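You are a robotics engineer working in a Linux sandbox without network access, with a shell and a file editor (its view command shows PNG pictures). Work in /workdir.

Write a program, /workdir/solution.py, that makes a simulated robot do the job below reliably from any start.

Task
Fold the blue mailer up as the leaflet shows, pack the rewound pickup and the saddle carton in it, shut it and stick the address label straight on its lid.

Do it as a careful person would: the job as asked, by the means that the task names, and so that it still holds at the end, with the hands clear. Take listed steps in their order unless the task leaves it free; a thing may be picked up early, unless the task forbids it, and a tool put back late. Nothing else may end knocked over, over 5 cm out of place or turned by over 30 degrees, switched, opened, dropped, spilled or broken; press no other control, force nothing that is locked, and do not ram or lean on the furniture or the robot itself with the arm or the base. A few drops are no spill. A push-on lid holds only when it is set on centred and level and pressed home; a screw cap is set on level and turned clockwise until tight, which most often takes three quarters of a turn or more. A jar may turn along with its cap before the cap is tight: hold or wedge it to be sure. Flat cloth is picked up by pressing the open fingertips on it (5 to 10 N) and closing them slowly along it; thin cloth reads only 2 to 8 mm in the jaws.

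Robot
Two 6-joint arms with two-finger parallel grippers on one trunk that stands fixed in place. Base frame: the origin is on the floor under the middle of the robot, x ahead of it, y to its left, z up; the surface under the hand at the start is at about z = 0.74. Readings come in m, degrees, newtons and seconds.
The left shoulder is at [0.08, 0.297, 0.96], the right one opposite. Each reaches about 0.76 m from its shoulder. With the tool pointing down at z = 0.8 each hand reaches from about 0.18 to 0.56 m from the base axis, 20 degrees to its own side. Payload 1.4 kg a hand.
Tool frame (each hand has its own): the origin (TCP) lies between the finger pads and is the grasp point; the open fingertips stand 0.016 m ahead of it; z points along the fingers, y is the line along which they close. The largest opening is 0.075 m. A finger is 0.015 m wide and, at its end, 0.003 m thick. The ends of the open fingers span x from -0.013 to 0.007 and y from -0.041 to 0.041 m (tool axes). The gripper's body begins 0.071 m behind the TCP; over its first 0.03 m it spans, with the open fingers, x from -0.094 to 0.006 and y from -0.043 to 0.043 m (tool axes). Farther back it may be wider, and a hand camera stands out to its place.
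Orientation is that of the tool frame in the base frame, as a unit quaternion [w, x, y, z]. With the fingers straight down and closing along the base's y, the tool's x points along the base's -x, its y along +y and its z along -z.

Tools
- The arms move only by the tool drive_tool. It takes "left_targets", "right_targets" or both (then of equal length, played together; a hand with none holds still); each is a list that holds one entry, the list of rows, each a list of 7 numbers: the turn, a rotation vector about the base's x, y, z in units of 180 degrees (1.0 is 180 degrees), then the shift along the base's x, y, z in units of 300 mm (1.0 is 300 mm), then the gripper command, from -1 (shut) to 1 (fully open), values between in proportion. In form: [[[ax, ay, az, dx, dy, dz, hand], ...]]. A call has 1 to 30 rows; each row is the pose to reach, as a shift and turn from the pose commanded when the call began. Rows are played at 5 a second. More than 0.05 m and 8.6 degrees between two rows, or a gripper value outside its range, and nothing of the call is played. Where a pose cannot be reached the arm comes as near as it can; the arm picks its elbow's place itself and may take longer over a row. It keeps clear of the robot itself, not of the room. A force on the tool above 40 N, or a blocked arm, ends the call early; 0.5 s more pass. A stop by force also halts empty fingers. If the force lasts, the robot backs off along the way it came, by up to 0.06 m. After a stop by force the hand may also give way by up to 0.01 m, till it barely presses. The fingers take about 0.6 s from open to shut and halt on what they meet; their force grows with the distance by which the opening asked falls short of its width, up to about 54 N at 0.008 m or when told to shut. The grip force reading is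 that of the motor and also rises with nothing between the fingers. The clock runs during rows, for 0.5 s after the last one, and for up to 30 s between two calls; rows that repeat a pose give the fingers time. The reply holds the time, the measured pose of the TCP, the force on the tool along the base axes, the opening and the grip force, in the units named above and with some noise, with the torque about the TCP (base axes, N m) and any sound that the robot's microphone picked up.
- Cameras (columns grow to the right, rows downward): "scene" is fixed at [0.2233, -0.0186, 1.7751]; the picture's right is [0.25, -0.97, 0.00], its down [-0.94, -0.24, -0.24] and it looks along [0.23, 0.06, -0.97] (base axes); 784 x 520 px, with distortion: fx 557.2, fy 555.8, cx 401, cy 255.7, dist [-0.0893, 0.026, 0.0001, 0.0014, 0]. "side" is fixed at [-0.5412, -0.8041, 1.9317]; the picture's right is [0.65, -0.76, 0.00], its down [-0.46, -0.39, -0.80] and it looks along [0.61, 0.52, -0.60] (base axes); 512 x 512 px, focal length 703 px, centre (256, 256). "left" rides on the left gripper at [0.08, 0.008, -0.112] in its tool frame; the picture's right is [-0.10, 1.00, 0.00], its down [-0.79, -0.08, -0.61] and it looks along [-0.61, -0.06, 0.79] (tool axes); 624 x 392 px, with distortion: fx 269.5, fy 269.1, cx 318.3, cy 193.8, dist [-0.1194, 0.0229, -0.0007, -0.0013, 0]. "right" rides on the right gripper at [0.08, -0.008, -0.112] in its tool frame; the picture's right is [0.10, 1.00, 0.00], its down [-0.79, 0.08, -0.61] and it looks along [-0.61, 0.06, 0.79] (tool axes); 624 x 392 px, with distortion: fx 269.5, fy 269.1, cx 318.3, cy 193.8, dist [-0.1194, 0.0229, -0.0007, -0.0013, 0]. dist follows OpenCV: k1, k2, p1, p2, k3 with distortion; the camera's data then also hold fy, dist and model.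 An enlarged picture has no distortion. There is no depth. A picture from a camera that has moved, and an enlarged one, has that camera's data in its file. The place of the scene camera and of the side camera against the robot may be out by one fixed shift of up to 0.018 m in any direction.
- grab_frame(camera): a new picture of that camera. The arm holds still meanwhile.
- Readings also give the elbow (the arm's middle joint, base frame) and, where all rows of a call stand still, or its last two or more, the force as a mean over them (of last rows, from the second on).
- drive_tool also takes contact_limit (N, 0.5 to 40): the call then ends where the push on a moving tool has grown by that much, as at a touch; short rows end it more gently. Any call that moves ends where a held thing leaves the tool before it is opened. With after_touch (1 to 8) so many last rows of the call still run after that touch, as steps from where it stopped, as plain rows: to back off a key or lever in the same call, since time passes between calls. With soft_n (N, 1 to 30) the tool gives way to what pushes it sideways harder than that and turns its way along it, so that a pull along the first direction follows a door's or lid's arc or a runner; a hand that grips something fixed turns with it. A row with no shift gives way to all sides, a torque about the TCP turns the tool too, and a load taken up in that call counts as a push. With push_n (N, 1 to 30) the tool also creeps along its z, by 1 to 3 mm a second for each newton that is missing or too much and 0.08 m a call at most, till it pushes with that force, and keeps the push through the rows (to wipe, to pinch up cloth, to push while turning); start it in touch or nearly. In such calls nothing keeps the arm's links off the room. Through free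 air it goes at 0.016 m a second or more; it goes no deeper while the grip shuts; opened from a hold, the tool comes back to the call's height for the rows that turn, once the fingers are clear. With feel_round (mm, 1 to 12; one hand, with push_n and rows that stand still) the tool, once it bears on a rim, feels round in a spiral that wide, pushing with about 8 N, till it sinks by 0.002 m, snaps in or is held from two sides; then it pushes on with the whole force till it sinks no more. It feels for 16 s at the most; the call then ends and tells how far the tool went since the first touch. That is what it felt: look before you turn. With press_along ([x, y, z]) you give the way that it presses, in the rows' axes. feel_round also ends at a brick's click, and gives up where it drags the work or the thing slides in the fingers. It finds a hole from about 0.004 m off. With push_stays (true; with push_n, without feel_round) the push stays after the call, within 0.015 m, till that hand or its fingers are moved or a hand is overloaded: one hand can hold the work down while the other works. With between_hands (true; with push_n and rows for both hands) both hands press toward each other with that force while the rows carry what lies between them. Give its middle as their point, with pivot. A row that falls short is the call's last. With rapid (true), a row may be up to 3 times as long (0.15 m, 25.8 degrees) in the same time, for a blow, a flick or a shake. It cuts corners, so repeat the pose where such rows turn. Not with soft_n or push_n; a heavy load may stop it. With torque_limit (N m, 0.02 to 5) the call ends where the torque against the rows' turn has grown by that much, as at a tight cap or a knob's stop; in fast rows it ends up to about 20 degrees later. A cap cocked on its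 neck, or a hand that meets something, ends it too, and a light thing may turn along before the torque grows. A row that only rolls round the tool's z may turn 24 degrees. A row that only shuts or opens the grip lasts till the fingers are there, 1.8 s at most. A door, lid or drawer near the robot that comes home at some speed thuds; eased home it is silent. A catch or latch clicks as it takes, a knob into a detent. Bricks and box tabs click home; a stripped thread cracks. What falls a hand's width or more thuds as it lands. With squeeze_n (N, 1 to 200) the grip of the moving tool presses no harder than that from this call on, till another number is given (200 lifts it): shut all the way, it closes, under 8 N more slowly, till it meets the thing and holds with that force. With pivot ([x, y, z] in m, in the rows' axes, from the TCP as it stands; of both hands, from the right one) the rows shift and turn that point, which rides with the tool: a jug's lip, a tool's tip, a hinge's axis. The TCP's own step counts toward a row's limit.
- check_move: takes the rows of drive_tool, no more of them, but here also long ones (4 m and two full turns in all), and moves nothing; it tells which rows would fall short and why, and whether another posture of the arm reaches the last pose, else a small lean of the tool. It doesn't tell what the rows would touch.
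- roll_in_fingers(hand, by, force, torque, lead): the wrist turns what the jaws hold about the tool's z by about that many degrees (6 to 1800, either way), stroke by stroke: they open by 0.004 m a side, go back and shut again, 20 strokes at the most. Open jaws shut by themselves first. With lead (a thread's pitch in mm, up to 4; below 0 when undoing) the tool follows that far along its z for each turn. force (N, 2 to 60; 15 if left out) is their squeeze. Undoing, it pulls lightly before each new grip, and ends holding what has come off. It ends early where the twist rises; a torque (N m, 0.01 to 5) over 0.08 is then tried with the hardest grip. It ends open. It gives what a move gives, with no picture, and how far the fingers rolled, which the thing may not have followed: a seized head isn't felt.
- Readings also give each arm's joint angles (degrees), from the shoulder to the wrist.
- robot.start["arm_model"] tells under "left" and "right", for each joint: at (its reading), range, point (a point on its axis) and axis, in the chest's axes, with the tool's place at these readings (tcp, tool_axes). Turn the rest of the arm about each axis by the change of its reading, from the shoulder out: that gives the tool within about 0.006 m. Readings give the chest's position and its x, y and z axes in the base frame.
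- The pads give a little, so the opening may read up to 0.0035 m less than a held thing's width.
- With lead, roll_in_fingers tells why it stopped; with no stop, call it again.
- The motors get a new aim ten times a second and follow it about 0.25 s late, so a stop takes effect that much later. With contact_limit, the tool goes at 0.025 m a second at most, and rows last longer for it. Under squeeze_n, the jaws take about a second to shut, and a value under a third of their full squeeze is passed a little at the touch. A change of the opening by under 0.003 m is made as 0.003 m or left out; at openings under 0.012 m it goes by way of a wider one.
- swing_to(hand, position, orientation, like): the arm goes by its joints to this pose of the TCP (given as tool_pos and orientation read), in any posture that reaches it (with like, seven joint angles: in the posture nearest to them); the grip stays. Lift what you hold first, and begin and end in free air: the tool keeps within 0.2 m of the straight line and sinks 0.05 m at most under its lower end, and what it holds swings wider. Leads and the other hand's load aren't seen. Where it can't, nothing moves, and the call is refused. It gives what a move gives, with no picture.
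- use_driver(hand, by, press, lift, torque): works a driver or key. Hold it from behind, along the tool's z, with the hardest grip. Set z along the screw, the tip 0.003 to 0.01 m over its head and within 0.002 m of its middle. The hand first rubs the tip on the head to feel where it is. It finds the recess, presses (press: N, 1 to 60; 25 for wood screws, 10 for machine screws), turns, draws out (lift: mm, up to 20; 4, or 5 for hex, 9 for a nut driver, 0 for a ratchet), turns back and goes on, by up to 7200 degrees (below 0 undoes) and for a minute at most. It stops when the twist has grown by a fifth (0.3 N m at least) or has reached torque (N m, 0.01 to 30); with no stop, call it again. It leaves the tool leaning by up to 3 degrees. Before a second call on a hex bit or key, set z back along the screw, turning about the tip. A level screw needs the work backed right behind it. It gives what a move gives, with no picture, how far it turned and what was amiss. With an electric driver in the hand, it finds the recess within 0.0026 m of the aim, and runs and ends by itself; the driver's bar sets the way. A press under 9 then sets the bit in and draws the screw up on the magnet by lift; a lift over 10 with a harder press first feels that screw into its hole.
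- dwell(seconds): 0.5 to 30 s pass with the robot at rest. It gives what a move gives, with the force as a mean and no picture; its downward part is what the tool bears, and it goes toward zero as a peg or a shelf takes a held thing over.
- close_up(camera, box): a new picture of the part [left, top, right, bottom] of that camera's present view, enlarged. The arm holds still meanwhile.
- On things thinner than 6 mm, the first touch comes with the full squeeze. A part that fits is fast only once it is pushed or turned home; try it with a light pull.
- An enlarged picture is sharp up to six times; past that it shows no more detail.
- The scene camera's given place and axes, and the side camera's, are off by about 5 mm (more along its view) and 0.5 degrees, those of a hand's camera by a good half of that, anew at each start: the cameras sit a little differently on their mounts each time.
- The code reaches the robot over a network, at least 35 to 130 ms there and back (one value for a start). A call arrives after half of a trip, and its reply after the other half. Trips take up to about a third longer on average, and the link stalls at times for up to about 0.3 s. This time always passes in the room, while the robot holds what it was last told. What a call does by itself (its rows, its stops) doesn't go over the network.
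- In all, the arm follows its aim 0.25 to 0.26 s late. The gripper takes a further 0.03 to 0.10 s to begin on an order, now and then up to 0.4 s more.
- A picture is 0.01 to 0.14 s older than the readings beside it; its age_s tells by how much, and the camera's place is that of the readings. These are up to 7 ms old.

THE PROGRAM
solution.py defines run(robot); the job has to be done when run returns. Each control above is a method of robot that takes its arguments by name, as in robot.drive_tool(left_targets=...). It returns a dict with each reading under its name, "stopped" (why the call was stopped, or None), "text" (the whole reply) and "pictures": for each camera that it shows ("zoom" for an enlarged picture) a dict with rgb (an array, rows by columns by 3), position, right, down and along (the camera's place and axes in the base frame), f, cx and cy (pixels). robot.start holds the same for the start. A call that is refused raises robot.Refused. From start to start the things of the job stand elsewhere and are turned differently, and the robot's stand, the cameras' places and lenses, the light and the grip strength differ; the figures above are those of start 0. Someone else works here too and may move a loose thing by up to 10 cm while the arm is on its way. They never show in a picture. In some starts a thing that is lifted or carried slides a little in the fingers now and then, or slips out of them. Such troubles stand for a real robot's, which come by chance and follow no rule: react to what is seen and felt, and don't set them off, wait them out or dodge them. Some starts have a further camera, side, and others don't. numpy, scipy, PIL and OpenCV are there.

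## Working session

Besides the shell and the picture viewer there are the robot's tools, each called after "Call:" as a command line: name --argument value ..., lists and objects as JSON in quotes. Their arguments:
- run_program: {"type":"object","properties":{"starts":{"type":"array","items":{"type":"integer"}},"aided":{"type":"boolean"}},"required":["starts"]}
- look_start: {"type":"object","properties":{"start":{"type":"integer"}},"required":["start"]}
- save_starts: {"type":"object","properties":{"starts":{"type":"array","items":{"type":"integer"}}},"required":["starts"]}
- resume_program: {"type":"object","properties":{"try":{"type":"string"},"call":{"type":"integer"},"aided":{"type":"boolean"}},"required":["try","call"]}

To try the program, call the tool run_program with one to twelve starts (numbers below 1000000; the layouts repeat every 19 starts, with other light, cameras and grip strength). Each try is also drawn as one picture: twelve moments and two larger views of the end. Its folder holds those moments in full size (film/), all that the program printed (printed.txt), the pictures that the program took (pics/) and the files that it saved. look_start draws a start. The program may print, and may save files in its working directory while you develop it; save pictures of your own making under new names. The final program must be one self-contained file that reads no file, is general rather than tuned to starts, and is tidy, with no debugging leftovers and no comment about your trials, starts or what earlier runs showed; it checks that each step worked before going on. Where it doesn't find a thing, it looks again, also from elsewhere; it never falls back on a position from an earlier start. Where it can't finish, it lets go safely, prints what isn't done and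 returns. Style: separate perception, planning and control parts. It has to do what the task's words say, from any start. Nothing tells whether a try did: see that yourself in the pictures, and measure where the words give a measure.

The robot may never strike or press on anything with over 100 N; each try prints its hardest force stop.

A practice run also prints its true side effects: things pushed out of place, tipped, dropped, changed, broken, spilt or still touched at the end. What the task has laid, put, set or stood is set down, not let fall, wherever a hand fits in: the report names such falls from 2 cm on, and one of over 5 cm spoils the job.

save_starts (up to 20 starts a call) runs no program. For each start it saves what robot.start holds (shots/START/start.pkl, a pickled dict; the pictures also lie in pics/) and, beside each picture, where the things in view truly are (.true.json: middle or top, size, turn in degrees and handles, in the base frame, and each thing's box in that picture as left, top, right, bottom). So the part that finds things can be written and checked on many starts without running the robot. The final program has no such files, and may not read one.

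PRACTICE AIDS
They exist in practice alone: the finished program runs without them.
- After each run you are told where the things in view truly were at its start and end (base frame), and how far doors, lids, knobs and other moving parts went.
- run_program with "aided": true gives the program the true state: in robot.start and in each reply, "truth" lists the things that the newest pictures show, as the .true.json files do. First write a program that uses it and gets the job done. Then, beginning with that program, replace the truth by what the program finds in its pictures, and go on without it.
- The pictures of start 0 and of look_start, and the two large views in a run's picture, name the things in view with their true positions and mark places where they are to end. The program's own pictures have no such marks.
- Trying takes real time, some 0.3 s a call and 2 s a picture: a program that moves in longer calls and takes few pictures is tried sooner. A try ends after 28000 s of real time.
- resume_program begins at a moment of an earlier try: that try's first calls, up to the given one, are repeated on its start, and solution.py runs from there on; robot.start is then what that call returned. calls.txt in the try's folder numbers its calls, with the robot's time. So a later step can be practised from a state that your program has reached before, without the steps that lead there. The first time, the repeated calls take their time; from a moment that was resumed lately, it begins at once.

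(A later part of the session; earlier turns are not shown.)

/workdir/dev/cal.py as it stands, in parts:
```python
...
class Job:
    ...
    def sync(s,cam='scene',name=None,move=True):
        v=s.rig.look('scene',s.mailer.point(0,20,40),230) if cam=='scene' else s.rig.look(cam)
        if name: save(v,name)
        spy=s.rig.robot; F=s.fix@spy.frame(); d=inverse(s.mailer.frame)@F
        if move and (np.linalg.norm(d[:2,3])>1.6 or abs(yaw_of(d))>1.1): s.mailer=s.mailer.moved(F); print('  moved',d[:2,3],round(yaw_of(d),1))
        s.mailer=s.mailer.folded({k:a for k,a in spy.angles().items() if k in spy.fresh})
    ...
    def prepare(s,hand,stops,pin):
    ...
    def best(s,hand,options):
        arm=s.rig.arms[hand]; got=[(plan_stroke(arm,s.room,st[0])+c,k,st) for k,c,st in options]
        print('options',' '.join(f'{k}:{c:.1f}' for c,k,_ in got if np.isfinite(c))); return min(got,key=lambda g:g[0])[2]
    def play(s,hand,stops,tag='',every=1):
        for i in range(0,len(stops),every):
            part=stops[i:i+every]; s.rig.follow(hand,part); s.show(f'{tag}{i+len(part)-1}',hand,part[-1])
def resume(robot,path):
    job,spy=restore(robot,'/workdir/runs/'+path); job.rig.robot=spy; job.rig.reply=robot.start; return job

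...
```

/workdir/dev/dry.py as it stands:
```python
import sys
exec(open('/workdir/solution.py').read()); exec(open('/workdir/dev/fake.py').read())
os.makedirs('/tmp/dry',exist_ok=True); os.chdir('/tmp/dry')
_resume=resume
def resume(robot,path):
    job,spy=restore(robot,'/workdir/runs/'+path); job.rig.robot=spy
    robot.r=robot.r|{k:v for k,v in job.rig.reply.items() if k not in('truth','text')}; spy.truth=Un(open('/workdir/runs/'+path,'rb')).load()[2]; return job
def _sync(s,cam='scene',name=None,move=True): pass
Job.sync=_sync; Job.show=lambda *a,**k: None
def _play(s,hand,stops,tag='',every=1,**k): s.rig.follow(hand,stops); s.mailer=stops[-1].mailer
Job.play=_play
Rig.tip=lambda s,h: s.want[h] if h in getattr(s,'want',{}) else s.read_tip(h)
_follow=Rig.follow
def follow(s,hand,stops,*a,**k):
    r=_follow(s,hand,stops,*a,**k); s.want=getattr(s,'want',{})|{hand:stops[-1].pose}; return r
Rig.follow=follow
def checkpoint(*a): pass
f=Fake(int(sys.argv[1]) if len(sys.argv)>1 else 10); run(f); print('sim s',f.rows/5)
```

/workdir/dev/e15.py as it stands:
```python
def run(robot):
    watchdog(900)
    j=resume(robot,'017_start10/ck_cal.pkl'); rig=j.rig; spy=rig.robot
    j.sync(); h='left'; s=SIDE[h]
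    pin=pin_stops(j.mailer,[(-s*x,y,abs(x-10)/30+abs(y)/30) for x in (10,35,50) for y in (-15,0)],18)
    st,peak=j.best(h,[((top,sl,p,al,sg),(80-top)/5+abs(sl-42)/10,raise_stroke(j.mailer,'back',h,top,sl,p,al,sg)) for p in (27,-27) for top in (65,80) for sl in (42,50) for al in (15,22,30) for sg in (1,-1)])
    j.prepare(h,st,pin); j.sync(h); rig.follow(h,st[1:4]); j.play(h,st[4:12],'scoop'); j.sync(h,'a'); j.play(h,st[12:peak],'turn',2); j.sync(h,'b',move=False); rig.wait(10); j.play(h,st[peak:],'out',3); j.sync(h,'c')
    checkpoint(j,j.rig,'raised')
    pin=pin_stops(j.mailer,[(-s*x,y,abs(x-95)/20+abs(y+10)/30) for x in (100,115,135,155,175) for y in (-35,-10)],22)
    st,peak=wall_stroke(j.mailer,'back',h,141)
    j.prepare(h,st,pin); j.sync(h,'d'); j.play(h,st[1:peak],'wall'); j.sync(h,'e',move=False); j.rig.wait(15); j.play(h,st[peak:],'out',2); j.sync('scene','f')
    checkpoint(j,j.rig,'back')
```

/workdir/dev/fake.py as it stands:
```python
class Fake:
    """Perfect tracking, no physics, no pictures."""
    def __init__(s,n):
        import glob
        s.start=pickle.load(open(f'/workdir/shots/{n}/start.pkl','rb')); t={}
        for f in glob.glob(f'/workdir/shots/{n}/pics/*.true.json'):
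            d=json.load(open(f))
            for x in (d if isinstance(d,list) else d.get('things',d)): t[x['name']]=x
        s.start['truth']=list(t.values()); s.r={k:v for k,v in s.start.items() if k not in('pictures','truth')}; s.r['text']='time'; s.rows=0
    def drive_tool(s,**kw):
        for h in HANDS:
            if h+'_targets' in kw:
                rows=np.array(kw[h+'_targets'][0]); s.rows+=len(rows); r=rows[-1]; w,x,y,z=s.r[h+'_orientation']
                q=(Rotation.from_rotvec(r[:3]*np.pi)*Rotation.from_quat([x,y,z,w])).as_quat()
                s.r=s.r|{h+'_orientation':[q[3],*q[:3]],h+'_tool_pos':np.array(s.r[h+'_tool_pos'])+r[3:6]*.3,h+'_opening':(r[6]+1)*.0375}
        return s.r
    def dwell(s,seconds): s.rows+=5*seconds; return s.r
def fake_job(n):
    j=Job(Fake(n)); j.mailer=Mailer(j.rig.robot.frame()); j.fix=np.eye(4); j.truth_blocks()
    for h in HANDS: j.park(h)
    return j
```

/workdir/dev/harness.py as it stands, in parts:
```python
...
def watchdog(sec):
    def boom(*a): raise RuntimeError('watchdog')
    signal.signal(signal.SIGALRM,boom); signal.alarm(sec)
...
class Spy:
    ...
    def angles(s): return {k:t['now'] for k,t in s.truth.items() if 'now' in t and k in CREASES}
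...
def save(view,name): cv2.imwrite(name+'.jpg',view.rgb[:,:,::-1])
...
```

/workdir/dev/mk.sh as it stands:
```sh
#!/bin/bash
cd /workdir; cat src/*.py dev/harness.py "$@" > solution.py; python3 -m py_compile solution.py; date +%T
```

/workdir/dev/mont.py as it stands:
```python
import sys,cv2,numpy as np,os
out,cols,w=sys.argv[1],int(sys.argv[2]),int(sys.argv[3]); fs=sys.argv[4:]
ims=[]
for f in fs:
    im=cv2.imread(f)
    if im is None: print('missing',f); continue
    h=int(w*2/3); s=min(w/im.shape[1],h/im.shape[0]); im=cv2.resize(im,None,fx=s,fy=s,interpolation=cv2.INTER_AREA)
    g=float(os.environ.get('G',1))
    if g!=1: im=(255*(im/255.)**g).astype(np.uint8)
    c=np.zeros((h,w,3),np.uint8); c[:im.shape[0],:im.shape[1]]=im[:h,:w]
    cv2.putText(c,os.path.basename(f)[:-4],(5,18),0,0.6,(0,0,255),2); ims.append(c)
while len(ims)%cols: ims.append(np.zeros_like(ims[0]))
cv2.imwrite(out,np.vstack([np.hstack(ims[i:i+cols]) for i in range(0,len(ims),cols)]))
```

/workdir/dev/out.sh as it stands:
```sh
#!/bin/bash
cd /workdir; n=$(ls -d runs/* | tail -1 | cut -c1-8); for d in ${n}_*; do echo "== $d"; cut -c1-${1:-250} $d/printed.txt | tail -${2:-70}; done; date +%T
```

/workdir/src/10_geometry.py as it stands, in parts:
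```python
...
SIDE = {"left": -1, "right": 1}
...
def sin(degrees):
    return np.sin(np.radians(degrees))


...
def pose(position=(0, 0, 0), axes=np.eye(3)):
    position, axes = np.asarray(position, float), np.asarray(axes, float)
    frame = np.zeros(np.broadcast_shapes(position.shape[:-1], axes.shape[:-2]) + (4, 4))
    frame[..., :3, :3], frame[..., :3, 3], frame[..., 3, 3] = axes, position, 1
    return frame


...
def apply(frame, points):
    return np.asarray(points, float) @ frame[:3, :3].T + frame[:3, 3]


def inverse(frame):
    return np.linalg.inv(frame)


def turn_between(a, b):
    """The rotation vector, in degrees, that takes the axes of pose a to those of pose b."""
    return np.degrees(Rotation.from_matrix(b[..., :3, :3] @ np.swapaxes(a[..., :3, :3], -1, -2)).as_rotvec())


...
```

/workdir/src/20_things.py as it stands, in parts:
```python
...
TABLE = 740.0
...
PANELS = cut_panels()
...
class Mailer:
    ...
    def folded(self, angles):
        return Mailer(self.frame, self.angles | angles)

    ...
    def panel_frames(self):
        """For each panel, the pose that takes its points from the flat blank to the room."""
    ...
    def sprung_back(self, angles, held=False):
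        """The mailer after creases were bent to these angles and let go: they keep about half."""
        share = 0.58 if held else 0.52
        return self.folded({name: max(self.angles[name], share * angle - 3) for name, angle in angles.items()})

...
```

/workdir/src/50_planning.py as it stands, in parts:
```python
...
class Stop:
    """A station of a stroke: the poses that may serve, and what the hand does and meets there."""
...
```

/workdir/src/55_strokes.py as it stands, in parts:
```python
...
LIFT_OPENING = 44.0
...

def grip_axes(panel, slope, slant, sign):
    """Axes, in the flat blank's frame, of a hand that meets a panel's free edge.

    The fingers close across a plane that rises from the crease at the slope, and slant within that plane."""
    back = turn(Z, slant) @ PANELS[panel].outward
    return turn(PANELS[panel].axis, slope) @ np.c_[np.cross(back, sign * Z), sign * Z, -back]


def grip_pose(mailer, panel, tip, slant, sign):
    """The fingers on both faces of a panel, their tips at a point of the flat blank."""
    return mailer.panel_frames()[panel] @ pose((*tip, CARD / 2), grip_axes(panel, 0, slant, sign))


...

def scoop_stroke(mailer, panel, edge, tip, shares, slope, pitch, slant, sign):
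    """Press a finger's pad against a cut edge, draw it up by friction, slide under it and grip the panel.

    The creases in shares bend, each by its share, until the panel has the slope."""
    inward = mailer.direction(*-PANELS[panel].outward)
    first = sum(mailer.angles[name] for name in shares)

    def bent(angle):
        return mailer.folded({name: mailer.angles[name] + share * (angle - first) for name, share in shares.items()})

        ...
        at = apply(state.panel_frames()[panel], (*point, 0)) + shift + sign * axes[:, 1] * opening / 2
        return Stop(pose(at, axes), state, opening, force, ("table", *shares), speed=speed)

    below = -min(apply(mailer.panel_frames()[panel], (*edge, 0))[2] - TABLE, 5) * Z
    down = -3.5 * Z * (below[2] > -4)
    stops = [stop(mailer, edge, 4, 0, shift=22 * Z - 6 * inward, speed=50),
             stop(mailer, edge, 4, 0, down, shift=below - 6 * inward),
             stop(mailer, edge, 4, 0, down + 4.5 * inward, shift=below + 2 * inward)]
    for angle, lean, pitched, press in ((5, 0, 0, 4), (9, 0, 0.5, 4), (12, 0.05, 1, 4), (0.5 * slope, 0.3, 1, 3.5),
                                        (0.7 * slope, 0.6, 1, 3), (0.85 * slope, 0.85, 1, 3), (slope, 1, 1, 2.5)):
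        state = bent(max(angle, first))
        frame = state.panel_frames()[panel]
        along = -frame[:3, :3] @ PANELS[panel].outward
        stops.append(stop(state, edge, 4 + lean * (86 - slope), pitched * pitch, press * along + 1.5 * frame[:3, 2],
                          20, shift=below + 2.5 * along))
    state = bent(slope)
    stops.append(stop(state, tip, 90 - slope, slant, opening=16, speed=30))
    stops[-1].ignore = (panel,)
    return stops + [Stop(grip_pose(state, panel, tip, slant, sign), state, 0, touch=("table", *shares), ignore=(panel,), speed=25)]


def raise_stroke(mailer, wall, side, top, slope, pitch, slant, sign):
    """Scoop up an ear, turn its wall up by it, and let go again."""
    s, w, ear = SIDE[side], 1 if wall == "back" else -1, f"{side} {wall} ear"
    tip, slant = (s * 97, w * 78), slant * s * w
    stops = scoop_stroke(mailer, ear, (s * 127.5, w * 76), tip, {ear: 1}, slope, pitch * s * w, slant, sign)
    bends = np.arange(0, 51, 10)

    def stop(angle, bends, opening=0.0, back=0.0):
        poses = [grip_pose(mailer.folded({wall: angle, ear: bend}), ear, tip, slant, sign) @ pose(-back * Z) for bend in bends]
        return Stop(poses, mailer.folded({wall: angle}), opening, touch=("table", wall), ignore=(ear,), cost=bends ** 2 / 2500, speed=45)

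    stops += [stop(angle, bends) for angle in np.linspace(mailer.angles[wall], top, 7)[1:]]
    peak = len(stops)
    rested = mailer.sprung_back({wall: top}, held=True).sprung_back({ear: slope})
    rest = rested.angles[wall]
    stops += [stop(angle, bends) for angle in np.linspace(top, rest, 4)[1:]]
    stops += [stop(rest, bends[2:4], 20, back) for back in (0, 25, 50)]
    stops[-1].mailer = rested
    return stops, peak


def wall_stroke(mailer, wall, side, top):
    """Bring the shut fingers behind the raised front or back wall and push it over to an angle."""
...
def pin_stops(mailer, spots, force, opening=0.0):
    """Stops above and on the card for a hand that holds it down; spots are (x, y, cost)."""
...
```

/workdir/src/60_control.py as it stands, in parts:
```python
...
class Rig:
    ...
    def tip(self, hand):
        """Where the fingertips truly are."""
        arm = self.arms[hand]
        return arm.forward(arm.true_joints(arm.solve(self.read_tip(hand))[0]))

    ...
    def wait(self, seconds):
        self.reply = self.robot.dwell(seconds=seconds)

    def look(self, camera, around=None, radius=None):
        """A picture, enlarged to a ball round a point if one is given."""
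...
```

```bash
cd /workdir; python3 - <<'E'
s=open('src/55_strokes.py').read()
s=s.replace('''    for angle, lean, pitched, press in ((5, 0, 0, 4), (9, 0, 0.5, 4), (12, 0.05, 1, 4), (0.5 * slope, 0.3, 1, 3.5),
                                        (0.7 * slope, 0.6, 1, 3), (0.85 * slope, 0.85, 1, 3), (slope, 1, 1, 2.5)):''','''    for angle, lean, pitched, press in (
            (5, 0, 0, 4), (9, 0, pitch / 2, 4), (12, 0.05, pitch, 4), (0.5 * slope, 0.3, pitch, 3.5),
            (0.7 * slope, 0.6, (2 * pitch + slant) / 3, 3), (0.85 * slope, 0.85, (pitch + 2 * slant) / 3, 3), (slope, 1, slant, 2.5)):''').replace("pitched * pitch, press","pitched, press")
open('src/55_strokes.py','w').write(s)
E
dev/mk.sh dev/cal.py dev/e15.py; timeout 100 python3 dev/dry.py 2>&1 | tail -12
```

```text
21:06:05
options (65, 42, -27, 15, -1):4.1 (65, 42, -27, 22, -1):4.4 (65, 50, -27, 15, -1):4.9 (65, 50, -27, 22, -1):5.2
plan 0.1s cost 1.1 4@180c-90 . . . 14@-106c-89 28@-102c-87 32@-120c-81 33@-155c-83 41@178c-91 50@160c-101 . . 58@169c-103 57@176c-103 57@-177c-104 58@-170c-106 55@-155c-106 57@-138c-106 55@-154c-106 58@-169c-106 57@-176c-104 65@178c-106 . . | pin 0.1 [10. -0.  4.] 12@-90c-136
plan 0.5s cost 1.6 60@150c-116 . 72@160c-111 . 60@150c-116 48@150c-115 36@150c-114 . . . . . 48@150c-115 . . | pin 2.2 [100.  -10.    6.6] 36@-30c159
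sim s 72.2
```

Call:
resume_program --try "017_start10" --call 31 --aided true

```text
start 10: the program crashed; ended at 119 s after 23 calls; force stops 0; side effects: ret box is still touched; picture: runs/023_start10/film.png
truly, at the start (base frame, m): blue mailer middle [0.341, -0.142, 0.741], turned -83.0 degrees; rewound pickup middle [0.349, 0.169, 0.748], turned 118.0 degrees; blue mailer inside top [0.345, -0.142, 0.743], turned -83.0 degrees; saddle carton middle [0.472, 0.221, 0.748], turned 7.0 degrees; address label middle [0.416, -0.404, 0.815], turned -108.0 degrees; blue mailer right wall top middle [0.358, -0.286, 0.741], turned to -0.0 degrees (shut 90.0, open 0.0); blue mailer right inner wall middle [0.362, -0.317, 0.741], turned to -0.0 degrees (shut 90.0, open 0.0); blue mailer right outer wall middle [0.355, -0.254, 0.741], turned to -0.0 degrees (shut 90.0, open 0.0); blue mailer right back ear middle [0.432, -0.234, 0.741], turned to 0.0 degrees (shut 90.0, open 0.0); blue mailer right front ear middle [0.275, -0.253, 0.741], turned to -0.0 degrees (shut 90.0, open 0.0); label feeder middle [0.457, -0.417, 0.777], turned -108.0 degrees; blue mailer left inner wall middle [0.32, 0.033, 0.741], turned to -0.0 degrees (shut 90.0, open 0.0); blue mailer left wall top middle [0.324, 0.002, 0.741], turned to -0.0 degrees (shut 90.0, open 0.0); blue mailer right lid wing middle [0.511, -0.216, 0.741], turned to 0.0 degrees (shut 90.0, open 0.0); blue mailer back wall middle [0.421, -0.133, 0.741], turned to -0.0 degrees (shut 90.0, open 0.0); blue mailer front wall middle [0.262, -0.152, 0.741], turned to 0.0 degrees (shut 90.0, open 0.0)
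truly, at the end (base frame, m): blue mailer middle [0.341, -0.142, 0.741], turned -83.0 degrees; rewound pickup middle [0.349, 0.169, 0.748], turned 118.0 degrees; blue mailer inside top [0.345, -0.142, 0.743], turned -83.0 degrees; saddle carton middle [0.472, 0.221, 0.748], turned 7.0 degrees; address label middle [0.416, -0.404, 0.815], turned -108.0 degrees; blue mailer left back ear middle [0.408, -0.031, 0.742], turned to 0.0 degrees (shut 90.0, open 0.0); blue mailer front wall middle [0.262, -0.152, 0.741], turned to 0.0 degrees (shut 90.0, open 0.0); blue mailer left wall top middle [0.324, 0.002, 0.742], turned to -0.0 degrees (shut 90.0, open 0.0); blue mailer left inner wall middle [0.321, 0.033, 0.742], turned to -0.0 degrees (shut 90.0, open 0.0); blue mailer back wall middle [0.421, -0.133, 0.741], turned to 0.0 degrees (shut 90.0, open 0.0); blue mailer left outer wall middle [0.328, -0.03, 0.741], turned to 0.0 degrees (shut 90.0, open 0.0); blue mailer right outer wall middle [0.354, -0.254, 0.741], turned to 0.0 degrees (shut 90.0, open 0.0); blue mailer left lid wing middle [0.489, -0.031, 0.742], turned to -0.0 degrees (shut 90.0, open 0.0); blue mailer right front ear middle [0.275, -0.253, 0.742], turned to 0.0 degrees (shut 90.0, open 0.0); blue mailer right back ear middle [0.432, -0.235, 0.741], turned to 0.0 degrees (shut 90.0, open 0.0); blue mailer left front ear middle [0.251, -0.05, 0.742], turned to 0.0 degrees (shut 90.0, open 0.0)
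truly, parts that move: blue mailer right wall top turns from 90 (shut) to 0 (open) degrees: -0 at the start, -0 to -0 on the way, -0 at the end; blue mailer right inner wall turns from 90 (shut) to 0 (open) degrees: -0 at the start, -0 to -0 on the way, -0 at the end; blue mailer right outer wall turns from 90 (shut) to 0 (open) degrees: -0 at the start, -0 to -0 on the way, 0 at the end; blue mailer right back ear turns from 90 (shut) to 0 (open) degrees: 0 at the start, 0 to 0 on the way, 0 at the end; blue mailer right front ear turns from 90 (shut) to 0 (open) degrees: -0 at the start, -0 to -0 on the way, 0 at the end; blue mailer left inner wall turns from 90 (shut) to 0 (open) degrees: -0 at the start, -0 to -0 on the way, -0 at the end; blue mailer left wall top turns from 90 (shut) to 0 (open) degrees: -0 at the start, -0 to -0 on the way, -0 at the end; blue mailer right lid wing turns from 90 (shut) to 0 (open) degrees: 0 at the start, 0 to 0 on the way, 0 at the end
-120c-81 33@-155c-83 41@178c-91 50@160c-101 . . 58@169c-103 57@176c-103 57@-177c-104 58@-170c-106 55@-155c-106 57@-138c-106 55@-154c-106 58@-169c-106 57@-176c-104 65@178c-106 . . | pin 0.1 [10. -0.  4.] 12@-90c-136
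[34] pin   r[11 -4 2] e[0.9 -4.3 -2.3] F[0.4 0.1 18.1] M[0 0]y0t0 
[38] scoop0 l[-100  75  8] e[2.4 -0.7 -0.4] F[-1.3 1.6 -0.1] M[0 0]y0t0 lbe=7
[39] scoop1 l[-102  75  12] e[0.8 -1.3 -0.2] F[-2.  1.9 -0.7] M[0 0]y0t0 lbe=8
[40] scoop2 l[-103  74  19] e[-1.1 -1.8 -4.2] F[-0.4 1.5 -1.2] M[0 0]y0t0 lbe=12
[41] scoop3 l[-84 77 44] e[16.5 0.5 10.8] F[-0.5 -0.9 -0.2] M[0 0]y0t0 
[42] scoop4 l[-89 77 50] e[11.6 0.9 8.6] F[-0.6 -2.  1.8] M[0 0]y0t0 
[43] scoop5 l[-93 76 51] e[7.1 0.2 4.4] F[-1.3 -3.3 0.3] M[0 0]y0t0 
[44] scoop6 l[-88 79 21] e[0.2 0.9 2.9] F[-0.9 0.7 0.8] M[0 0]y0t0 
[45] scoop7 l[-91 79 16] e[1.9 1. 3.7] F[1.2 1.2 0.7] M[0 0]y0t0 
[47] turn1  l[-96 73 16] e[-1.2 0.3 -2.8] F[0.3 2.5 -1. ] M[0 0]y0t0 
[48] turn3  l[-96 65 23] e[-1.4 0.2 -2.7] F[2.  1.5 -1. ] M[0 0]y0t0 
[49] turn5  l[-92 51 28] e[-0.7 -0.1 -2.9] F[-0.1 0.9 -3. ] M[0 0]y0t0 
[52] out2  l[-94 69 25] e[1.1 0.1 1.9] F[-0.5 -1.1 0.5] M[0 0]y0t0 
[53] out5  l[-140  71  39] e[1.3 -0.3 -3.1] F[0.7 0.2 -1.7] M[0 0]y0t0 
CHECKPOINT raised call 54
stop 0: n 176 joints ok 57 (best 22) room ok 0 (best -26.3) rewound pickup:-5(back 138) table:-26(back 104)
stop 1: n 176 joints ok 66 (best 26) room ok 0 (best -26.3) left wing:-6(back 47) rewound pickup:-16(back 138) table:-26(back 104)
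dies at 0
0 0 ['0@-180c180:inf', '0@-180c-158:inf', '0@-180c-135:inf', '0@-180c-112:inf', '0@-180c-90:inf', '0@-180c-68:inf', '0@-180c-45:inf', '0@-180c-23:inf']
0 0 ['0@-180c180:inf', '0@-180c-158:inf', '0@-180c-135:inf', '0@-180c-112:inf', '0@-180c-90:inf', '0@-180c-68:inf', '0@-180c-45:inf', '0@-180c-23:inf']
Traceback (most recent call last):
  File "solution.py", line 1181, in run
    j.prepare(h,st,pin); j.sync(h,'d'); j.play(h,st[1:peak],'wall'); j.sync(h,'e',move=False); j.rig.wait(15); j.play(h,st[peak:],'out',2); j.sync('scene','f')
    ~~~~~~~~~^^^^^^^^^^
  File "solution.py", line 1134, in prepare
    if not np.isfinite(c): why(arm,s.room,stops); raise Trouble('no stroke')
                                                  ^^^^^^^^^^^^^^^^^^^^^^^^^^
<run_path>.Trouble: no stroke
```

```bash
cd /workdir; dev/out.sh 150 100 | head -14; d=$(ls -d runs/* | tail -1); G=0.7 python3 dev/mont.py dev/v.png 3 480 $d/[a-f].jpg
```

```text
== runs/023_start10
options (65, 42, -27, 15, -1):4.1 (65, 42, -27, 22, -1):4.4 (65, 50, -27, 15, -1):4.9 (65, 50, -27, 22, -1):5.2
plan 0.1s cost 1.1 4@180c-90 . . . 14@-106c-89 28@-102c-87 32@-120c-81 33@-155c-83 41@178c-91 50@160c-101 . . 58@169c-103 57@176c-103 57@-177c-104 58@
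[34] pin   r[11 -4 2] e[0.9 -4.3 -2.3] F[0.4 0.1 18.1] M[0 0]y0t0 
[38] scoop0 l[-100  75  8] e[2.4 -0.7 -0.4] F[-1.3 1.6 -0.1] M[0 0]y0t0 lbe=7
[39] scoop1 l[-102  75  12] e[0.8 -1.3 -0.2] F[-2.  1.9 -0.7] M[0 0]y0t0 lbe=8
[40] scoop2 l[-103  74  19] e[-1.1 -1.8 -4.2] F[-0.4 1.5 -1.2] M[0 0]y0t0 lbe=12
[41] scoop3 l[-84 77 44] e[16.5 0.5 10.8] F[-0.5 -0.9 -0.2] M[0 0]y0t0 
[42] scoop4 l[-89 77 50] e[11.6 0.9 8.6] F[-0.6 -2.  1.8] M[0 0]y0t0 
[43] scoop5 l[-93 76 51] e[7.1 0.2 4.4] F[-1.3 -3.3 0.3] M[0 0]y0t0 
[44] scoop6 l[-88 79 21] e[0.2 0.9 2.9] F[-0.9 0.7 0.8] M[0 0]y0t0 
[45] scoop7 l[-91 79 16] e[1.9 1. 3.7] F[1.2 1.2 0.7] M[0 0]y0t0 
[47] turn1  l[-96 73 16] e[-1.2 0.3 -2.8] F[0.3 2.5 -1. ] M[0 0]y0t0 
[48] turn3  l[-96 65 23] e[-1.4 0.2 -2.7] F[2.  1.5 -1. ] M[0 0]y0t0 
```

View /workdir/dev/v.png

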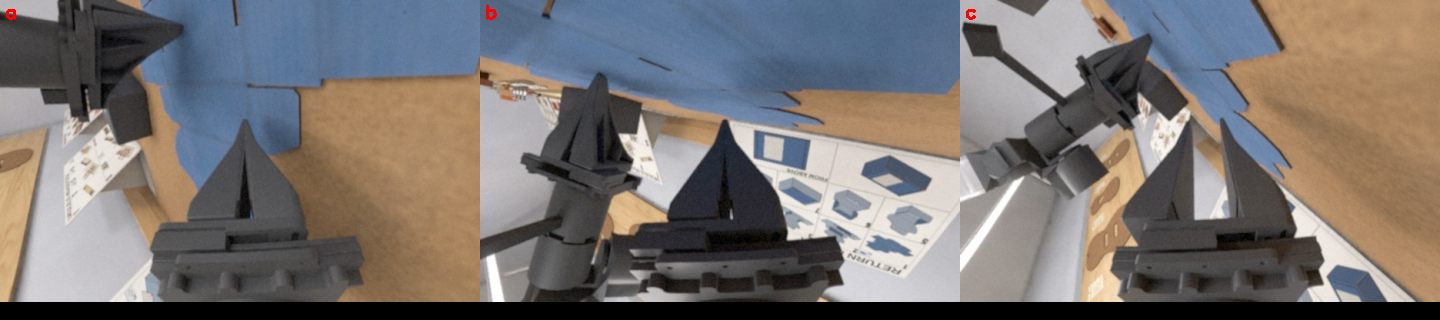

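```bash
cd /workdir; cat > dev/e16.py <<'E'
def run(robot):
    watchdog(900)
    j=resume(robot,'017_start10/ck_cal.pkl'); rig=j.rig; spy=rig.robot
    j.sync(); h='left'; s=SIDE[h]
    pin=pin_stops(j.mailer,[(10,0,0)],18)
    st,peak=raise_stroke(j.mailer,'back',h,65,42,-27,15,-1)
    j.prepare(h,st,pin); j.sync(h)
    for i in range(1,9):
        rig.follow(h,[st[i]]); T=rig.tip(h); I=inverse(j.mailer.frame); p=apply(T,(0,22,0))
        a=spy.angles()['left back ear']
        print(i,apply(I@T,(6,22,0)),apply(I@T,(-7,22,0)),'edge',apply(I@j.mailer.folded({'left back ear':a}).panel_frames()['left back ear'],(-127.5,76,0)),a,turn_between(st[i].pose,T))
        if hasattr(rig.robot.robot,'rows'): continue
        save(rig.look(h,p,14),f'z{i}'); print('   then',spy.angles()['left back ear'])
E
dev/mk.sh dev/cal.py dev/e16.py; timeout 100 python3 dev/dry.py 2>&1 | tail -9
```

```text
21:07:33
1 [-133.5   70.     0. ] [-133.5   83.     0. ] edge [-127.5   76.     0. ] 0.0 [0. 0. 0.]
2 [-125.5   70.     0. ] [-125.5   83.     0. ] edge [-127.5   76.     0. ] 0.0 [0. 0. 0.]
3 [-124.9   70.     3.9] [-124.9   83.     3.9] edge [-127.5   76.     0. ] 0.0 [0. 0. 0.]
4 [-124.6   70.2    5.7] [-124.8   82.8    8.7] edge [-127.5   76.     0. ] 0.0 [0. 0. 0.]
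5 [-124.    70.7    6.7] [-124.6   82.2   12.5] edge [-127.5   76.     0. ] 0.0 [0. 0. 0.]
6 [-121.7   70.7   13.6] [-123.4   82.2   19.2] edge [-127.5   76.     0. ] 0.0 [0. 0. 0.]
7 [-119.2   70.2   21.1] [-120.6   82.8   23.6] edge [-127.5   76.     0. ] 0.0 [0. 0. 0.]
8 [-117.4   70.    26.6] [-117.2   83.    26.4] edge [-127.5   76.     0. ] 0.0 [0. 0. 0.]
sim s 21.8
```

Call:
resume_program --try "017_start10" --call 31 --aided true

```text
start 10: the program ran to its end; ended at 93 s after 13 calls; force stops 0; side effects: ret box is still touched; picture: runs/024_start10/film.png
truly, at the start (base frame, m): blue mailer middle [0.341, -0.142, 0.741], turned -83.0 degrees; rewound pickup middle [0.349, 0.169, 0.748], turned 118.0 degrees; blue mailer inside top [0.345, -0.142, 0.743], turned -83.0 degrees; saddle carton middle [0.472, 0.221, 0.748], turned 7.0 degrees; address label middle [0.416, -0.404, 0.815], turned -108.0 degrees; blue mailer right wall top middle [0.358, -0.286, 0.741], turned to -0.0 degrees (shut 90.0, open 0.0); blue mailer right inner wall middle [0.362, -0.317, 0.741], turned to -0.0 degrees (shut 90.0, open 0.0); blue mailer right outer wall middle [0.355, -0.254, 0.741], turned to -0.0 degrees (shut 90.0, open 0.0); blue mailer right back ear middle [0.432, -0.234, 0.741], turned to 0.0 degrees (shut 90.0, open 0.0); blue mailer right front ear middle [0.275, -0.253, 0.741], turned to -0.0 degrees (shut 90.0, open 0.0); label feeder middle [0.457, -0.417, 0.777], turned -108.0 degrees; blue mailer left inner wall middle [0.32, 0.033, 0.741], turned to -0.0 degrees (shut 90.0, open 0.0); blue mailer left wall top middle [0.324, 0.002, 0.741], turned to -0.0 degrees (shut 90.0, open 0.0); blue mailer right lid wing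 middle [0.511, -0.216, 0.741], turned to 0.0 degrees (shut 90.0, open 0.0); blue mailer back wall middle [0.421, -0.133, 0.741], turned to -0.0 degrees (shut 90.0, open 0.0); blue mailer front wall middle [0.262, -0.152, 0.741], turned to 0.0 degrees (shut 90.0, open 0.0)
truly, at the end (base frame, m): blue mailer middle [0.341, -0.142, 0.741], turned -83.0 degrees; rewound pickup middle [0.349, 0.169, 0.748], turned 118.0 degrees; blue mailer inside top [0.345, -0.142, 0.743], turned -83.0 degrees; saddle carton middle [0.472, 0.221, 0.748], turned 7.0 degrees; address label middle [0.416, -0.404, 0.815], turned -108.0 degrees; blue mailer left back ear middle [0.408, -0.031, 0.742], turned to 0.0 degrees (shut 90.0, open 0.0); blue mailer front wall middle [0.262, -0.152, 0.741], turned to 0.0 degrees (shut 90.0, open 0.0); blue mailer back wall middle [0.421, -0.133, 0.741], turned to 0.0 degrees (shut 90.0, open 0.0); blue mailer left outer wall middle [0.328, -0.03, 0.741], turned to 0.0 degrees (shut 90.0, open 0.0); blue mailer right outer wall middle [0.354, -0.254, 0.741], turned to 0.0 degrees (shut 90.0, open 0.0); blue mailer left lid wing middle [0.489, -0.031, 0.742], turned to 0.0 degrees (shut 90.0, open 0.0); blue mailer left wall top middle [0.324, 0.002, 0.742], turned to -0.0 degrees (shut 90.0, open 0.0); blue mailer right front ear middle [0.275, -0.253, 0.742], turned to 0.0 degrees (shut 90.0, open 0.0); blue mailer left inner wall middle [0.321, 0.033, 0.742], turned to -0.0 degrees (shut 90.0, open 0.0); blue mailer right back ear middle [0.432, -0.235, 0.741], turned to 0.0 degrees (shut 90.0, open 0.0); blue mailer right wall top middle [0.358, -0.286, 0.742], turned to -0.0 degrees (shut 90.0, open 0.0)
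truly, parts that move: blue mailer right wall top turns from 90 (shut) to 0 (open) degrees: -0 at the start, -0 to -0 on the way, -0 at the end; blue mailer right inner wall turns from 90 (shut) to 0 (open) degrees: -0 at the start, -0 to -0 on the way, -0 at the end; blue mailer right outer wall turns from 90 (shut) to 0 (open) degrees: -0 at the start, -0 to -0 on the way, 0 at the end; blue mailer right back ear turns from 90 (shut) to 0 (open) degrees: 0 at the start, 0 to 0 on the way, 0 at the end; blue mailer right front ear turns from 90 (shut) to 0 (open) degrees: -0 at the start, -0 to -0 on the way, 0 at the end; blue mailer left inner wall turns from 90 (shut) to 0 (open) degrees: -0 at the start, -0 to -0 on the way, -0 at the end; blue mailer left wall top turns from 90 (shut) to 0 (open) degrees: -0 at the start, -0 to -0 on the way, -0 at the end; blue mailer right lid wing turns from 90 (shut) to 0 (open) degrees: 0 at the start, 0 to 0 on the way, 0 at the end
plan 0.1s cost 1.1 4@180c-90 . . . 14@-106c-89 28@-102c-87 32@-120c-81 33@-155c-83 41@178c-91 50@160c-101 . . 58@169c-103 57@176c-103 57@-177c-104 58@-170c-106 55@-155c-106 57@-138c-106 55@-154c-106 58@-169c-106 57@-176c-104 65@178c-106 . . | pin 0.1 [10. -0.  4.] 12@-90c-136
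[34] pin   r[12 -4 2] e[1.8 -4.2 -2.3] F[0.8 -1.1 17.8] M[0 0]y0t0 
1 [-137.    69.    -1.8] [-137.    82.    -1.9] edge [-127.5   76.     0. ] -0.0 [0.8 0.5 0.1]
2 [-122.4   69.6   -1.5] [-122.4   82.6   -1.5] edge [-127.5   76.     0. ] -0.0 [-0.7 -0.2 -0.3]
3 [-121.9   70.     5. ] [-121.9   83.     5. ] edge [-127.3   76.     5.6] 6.8 [-0.4 -0.1 -0. ]
4 [-122.1   69.8    6.1] [-122.3   82.5    9. ] edge [-127.3   76.     6. ] 7.2 [-0.4  0.3 -0.2]
5 [-123.1   69.7    5.8] [-123.6   81.4   11.6] edge [-127.3   76.     5.3] 6.4 [-0.1  0.4 -0.4]
6 [-122.9   69.3   10. ] [-124.5   80.9   15.6] edge [-126.8   76.     9.5] 11.5 [ 1.1  0.4 -0.3]
7 [-102.6   71.    30.6] [-104.1   83.6   33.3] edge [-127.5   76.     0. ] 0.0 [-3.  -1.5 -0.9]
8 [-106.4   70.7   33.9] [-106.1   83.7   34.1] edge [-127.5   76.     0. ] 0.0 [-1.9 -1.7 -0.7]
```

```bash
cd /workdir; d=$(ls -d runs/* | tail -1); G=0.6 python3 dev/mont.py dev/v.png 4 400 $d/z*.jpg
```

```text
missing runs/024_start10/z*.jpg[ WARN:0@0.010] global loadsave.cpp:275 findDecoder imread_('runs/024_start10/z*.jpg'): can't open/read file: check file path/integrity
Traceback (most recent call last):
  File "/workdir/dev/mont.py", line 13, in <module>
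    cv2.imwrite(out,np.vstack([np.hstack(ims[i:i+cols]) for i in range(0,len(ims),cols)]))
                    ~~~~~~~~~^^^^^^^^^^^^^^^^^^^^^^^^^^^^^^^^^^^^^^^^^^^^^^^^^^^^^^^^^^^^
ValueError: need at least one array to concatenate
```

View /workdir/dev/v.png

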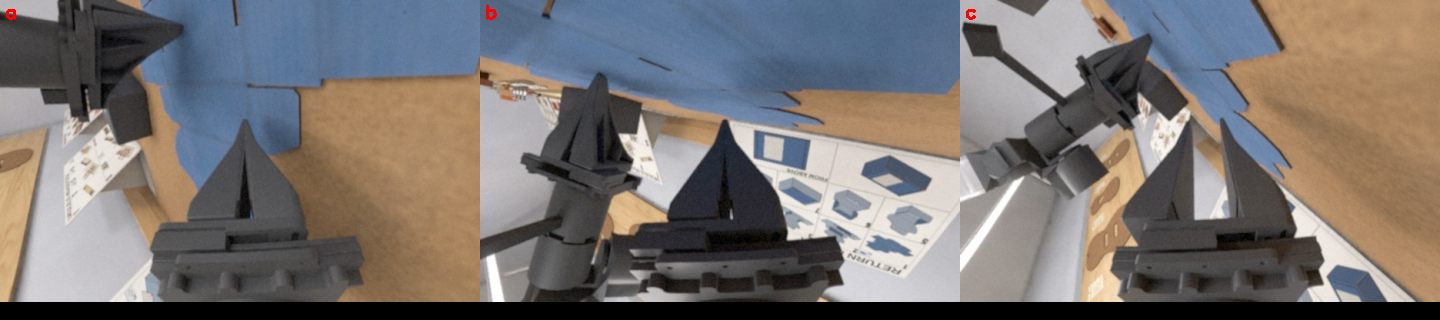

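```bash
cd /workdir; python3 - <<'E'
s=open('src/55_strokes.py').read()
a=s.index('def scoop_stroke'); b=s.index('def raise_stroke')
s=s[:a]+'''def bent(mailer, shares, slope):
    """The mailer with a chain of creases bent further, each by its share, until the last panel has a slope."""
    more = max(slope - sum(mailer.angles[name] for name in shares), 0)
    return mailer.folded({name: mailer.angles[name] + share * more for name, share in shares.items()})


def pad_stop(mailer, panel, shares, point, lean, slant, sign, below=0.0, beyond=0.0, press=0.0, lift=0.0,
             opening=LIFT_OPENING, speed=30):
    """The end of the outer finger's pad at a point of a panel's underside, or below it or farther in."""
    frame = mailer.panel_frames()[panel]
    along = -frame[:3, :3] @ PANELS[panel].outward
    axes = mailer.frame[:3, :3] @ grip_axes(panel, 90 - lean, slant, sign)
    at = apply(frame, (*point, 0)) + beyond * along - below * Z
    at[2] = max(at[2], TABLE + 3 * sin(lean) + 6 * abs(sin(slant)))
    return Stop(pose(at + sign * axes[:, 1] * opening / 2, axes), mailer, opening, press * along + lift * frame[:3, 2],
                ("table", *shares), speed=speed)


def pry_stroke(mailer, panel, edge, shares, slope, slant, sign):
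    """Press a finger's pad against a cut edge that lies on the table and draw it up by friction."""
    def stop(state, **more):
        return pad_stop(state, panel, shares, edge, 3.5, slant, sign, **more)

    stops = [stop(mailer, below=-22, beyond=-6, speed=50), stop(mailer, below=9, beyond=-6, lift=-3.5),
             stop(mailer, below=9, beyond=3, press=6, lift=-3.5)]
    stops += [stop(bent(mailer, shares, part * slope), beyond=3, press=6, lift=1.5, speed=40) for part in (0.25, 0.5, 0.75, 1)]
    raised = stops[-1].mailer
    stops.append(stop(raised, beyond=-10, speed=60))
    stops[-1].mailer = mailer.sprung_back({name: raised.angles[name] for name in shares})
    return stops


def scoop_stroke(mailer, panel, edge, tip, shares, slope, slant, sign):
    """Bring a finger under the edge of a panel that stands a little off the table, slide in and grip it."""
    def stop(state, lean, slanted, point=edge, **more):
        return pad_stop(state, panel, shares, point, lean, slanted * slant, sign, **more)

    stops = [stop(mailer, 12, 0.3, below=-20, beyond=-9, speed=50), stop(mailer, 12, 0.3, below=9, beyond=-9, lift=-1.5),
             stop(mailer, 12, 0.3, below=9, beyond=2, press=4.5, lift=-1.5)]
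    for part in (0.4, 0.55, 0.7, 0.85, 1):
        stops.append(stop(bent(mailer, shares, part * slope), 12 + (78 - slope) * (part - 0.25) / 0.75, part,
                          below=4, beyond=4 * part + 2, press=5 - 3 * part, lift=1))
    state = stops[-1].mailer
    stops.append(stop(state, 90 - slope, 1, tip, opening=16))
    stops[-1].ignore = (panel,)
    return stops + [Stop(grip_pose(state, panel, tip, slant, sign), state, 0, touch=("table", *shares), ignore=(panel,), speed=25)]


'''+s[b:]
s=s.replace("slope, pitch * s * w, slant, sign)","slope, slant, sign)").replace("top, slope, pitch, slant, sign)","top, slope, slant, sign)")
open('src/55_strokes.py','w').write(s)
E
cat > dev/e15.py <<'E'
def run(robot):
    watchdog(900)
    j=resume(robot,'017_start10/ck_cal.pkl'); rig=j.rig; spy=rig.robot
    j.sync(); h='left'; s=SIDE[h]; ear=f'{h} back ear'
    pin=pin_stops(j.mailer,[(-s*x,y,abs(x-10)/30+abs(y)/30) for x in (10,35,50) for y in (-15,0)],18)
    st=j.best(h,[((al,sg),abs(al)/10,(pry_stroke(j.mailer,ear,(s*127.5,76),{ear:1},30,al,sg),)) for al in (0,20,-20) for sg in (1,-1)])[0]
    j.prepare(h,st,pin); j.sync(h); rig.follow(h,st[1:3]); j.zoom(h,'a'); j.play(h,st[3:-1],'pry',4); j.zoom(h,'b'); j.play(h,st[-1:]); j.sync(h)
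    st,peak=j.best(h,[((top,sl,al,sg),(80-top)/5+abs(sl-42)/10,raise_stroke(j.mailer,'back',h,top,sl,al,sg)) for top in (65,80) for sl in (42,50) for al in (15,22,30) for sg in (1,-1)])
    j.prepare(h,st,pin); j.sync(h); rig.follow(h,st[1:3]); j.zoom(h,'c'); j.play(h,st[3:10],'scoop'); j.zoom(h,'d'); j.play(h,st[10:peak],'turn',2); j.sync(h,'e',move=False); rig.wait(10); j.play(h,st[peak:],'out',3); j.sync(h,'f')
    checkpoint(j,j.rig,'raised')
    pin=pin_stops(j.mailer,[(-s*x,y,abs(x-95)/20+abs(y+10)/30) for x in (100,115,135,155,175) for y in (-35,-10)],22)
    st,peak=wall_stroke(j.mailer,'back',h,141)
    j.prepare(h,st,pin); j.sync(h,'g'); j.play(h,st[1:peak],'wall'); j.sync(h,'h',move=False); j.rig.wait(15); j.play(h,st[peak:],'out',2); j.sync('scene','i')
    checkpoint(j,j.rig,'back')
E
python3 - <<'E'
s=open('/workdir/dev/cal.py').read()
s=s.replace("    def play(s,","    def zoom(s,h,name,r=35): save(s.rig.look(h,s.rig.tip(h)[:3,3],r),name)\n    def play(s,")
open('/workdir/dev/cal.py','w').write(s)
E
sed -i 's/^Job.sync=_sync;/Job.zoom=lambda *a,**k:None; Job.sync=_sync;/' dev/dry.py
dev/mk.sh dev/cal.py dev/e15.py; timeout 100 python3 dev/dry.py 2>&1 | tail -12
```

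```text
21:09:07
options (0, -1):0.9 (20, -1):3.0
plan 0.1s cost 0.9 4@180c-90 . . . . . . . | pin 0.0 [10.  -0.   2.6] 0@-180c-135
options (65, 42, 15, -1):3.8 (65, 42, 22, -1):4.1 (65, 50, 15, -1):4.6 (65, 50, 22, -1):4.9
plan 0.1s cost 0.8 13@159c-91 . . 20@162c-92 28@162c-94 35@161c-96 42@161c-98 50@160c-101 . . 58@169c-103 57@176c-103 57@-177c-104 58@-170c-106 55@-155c-106 57@-138c-106 55@-154c-106 58@-169c-106 57@-176c-104 65@178c-106 . . | pin 0.0 [10.  -0.   2.6] 0@-180c-158
plan 0.5s cost 1.6 60@150c-116 . 72@160c-111 . 60@150c-116 48@150c-115 36@150c-114 . . . . . 48@150c-115 . . | pin 2.2 [100.  -10.    6.6] 36@-30c159
sim s 69.4
```

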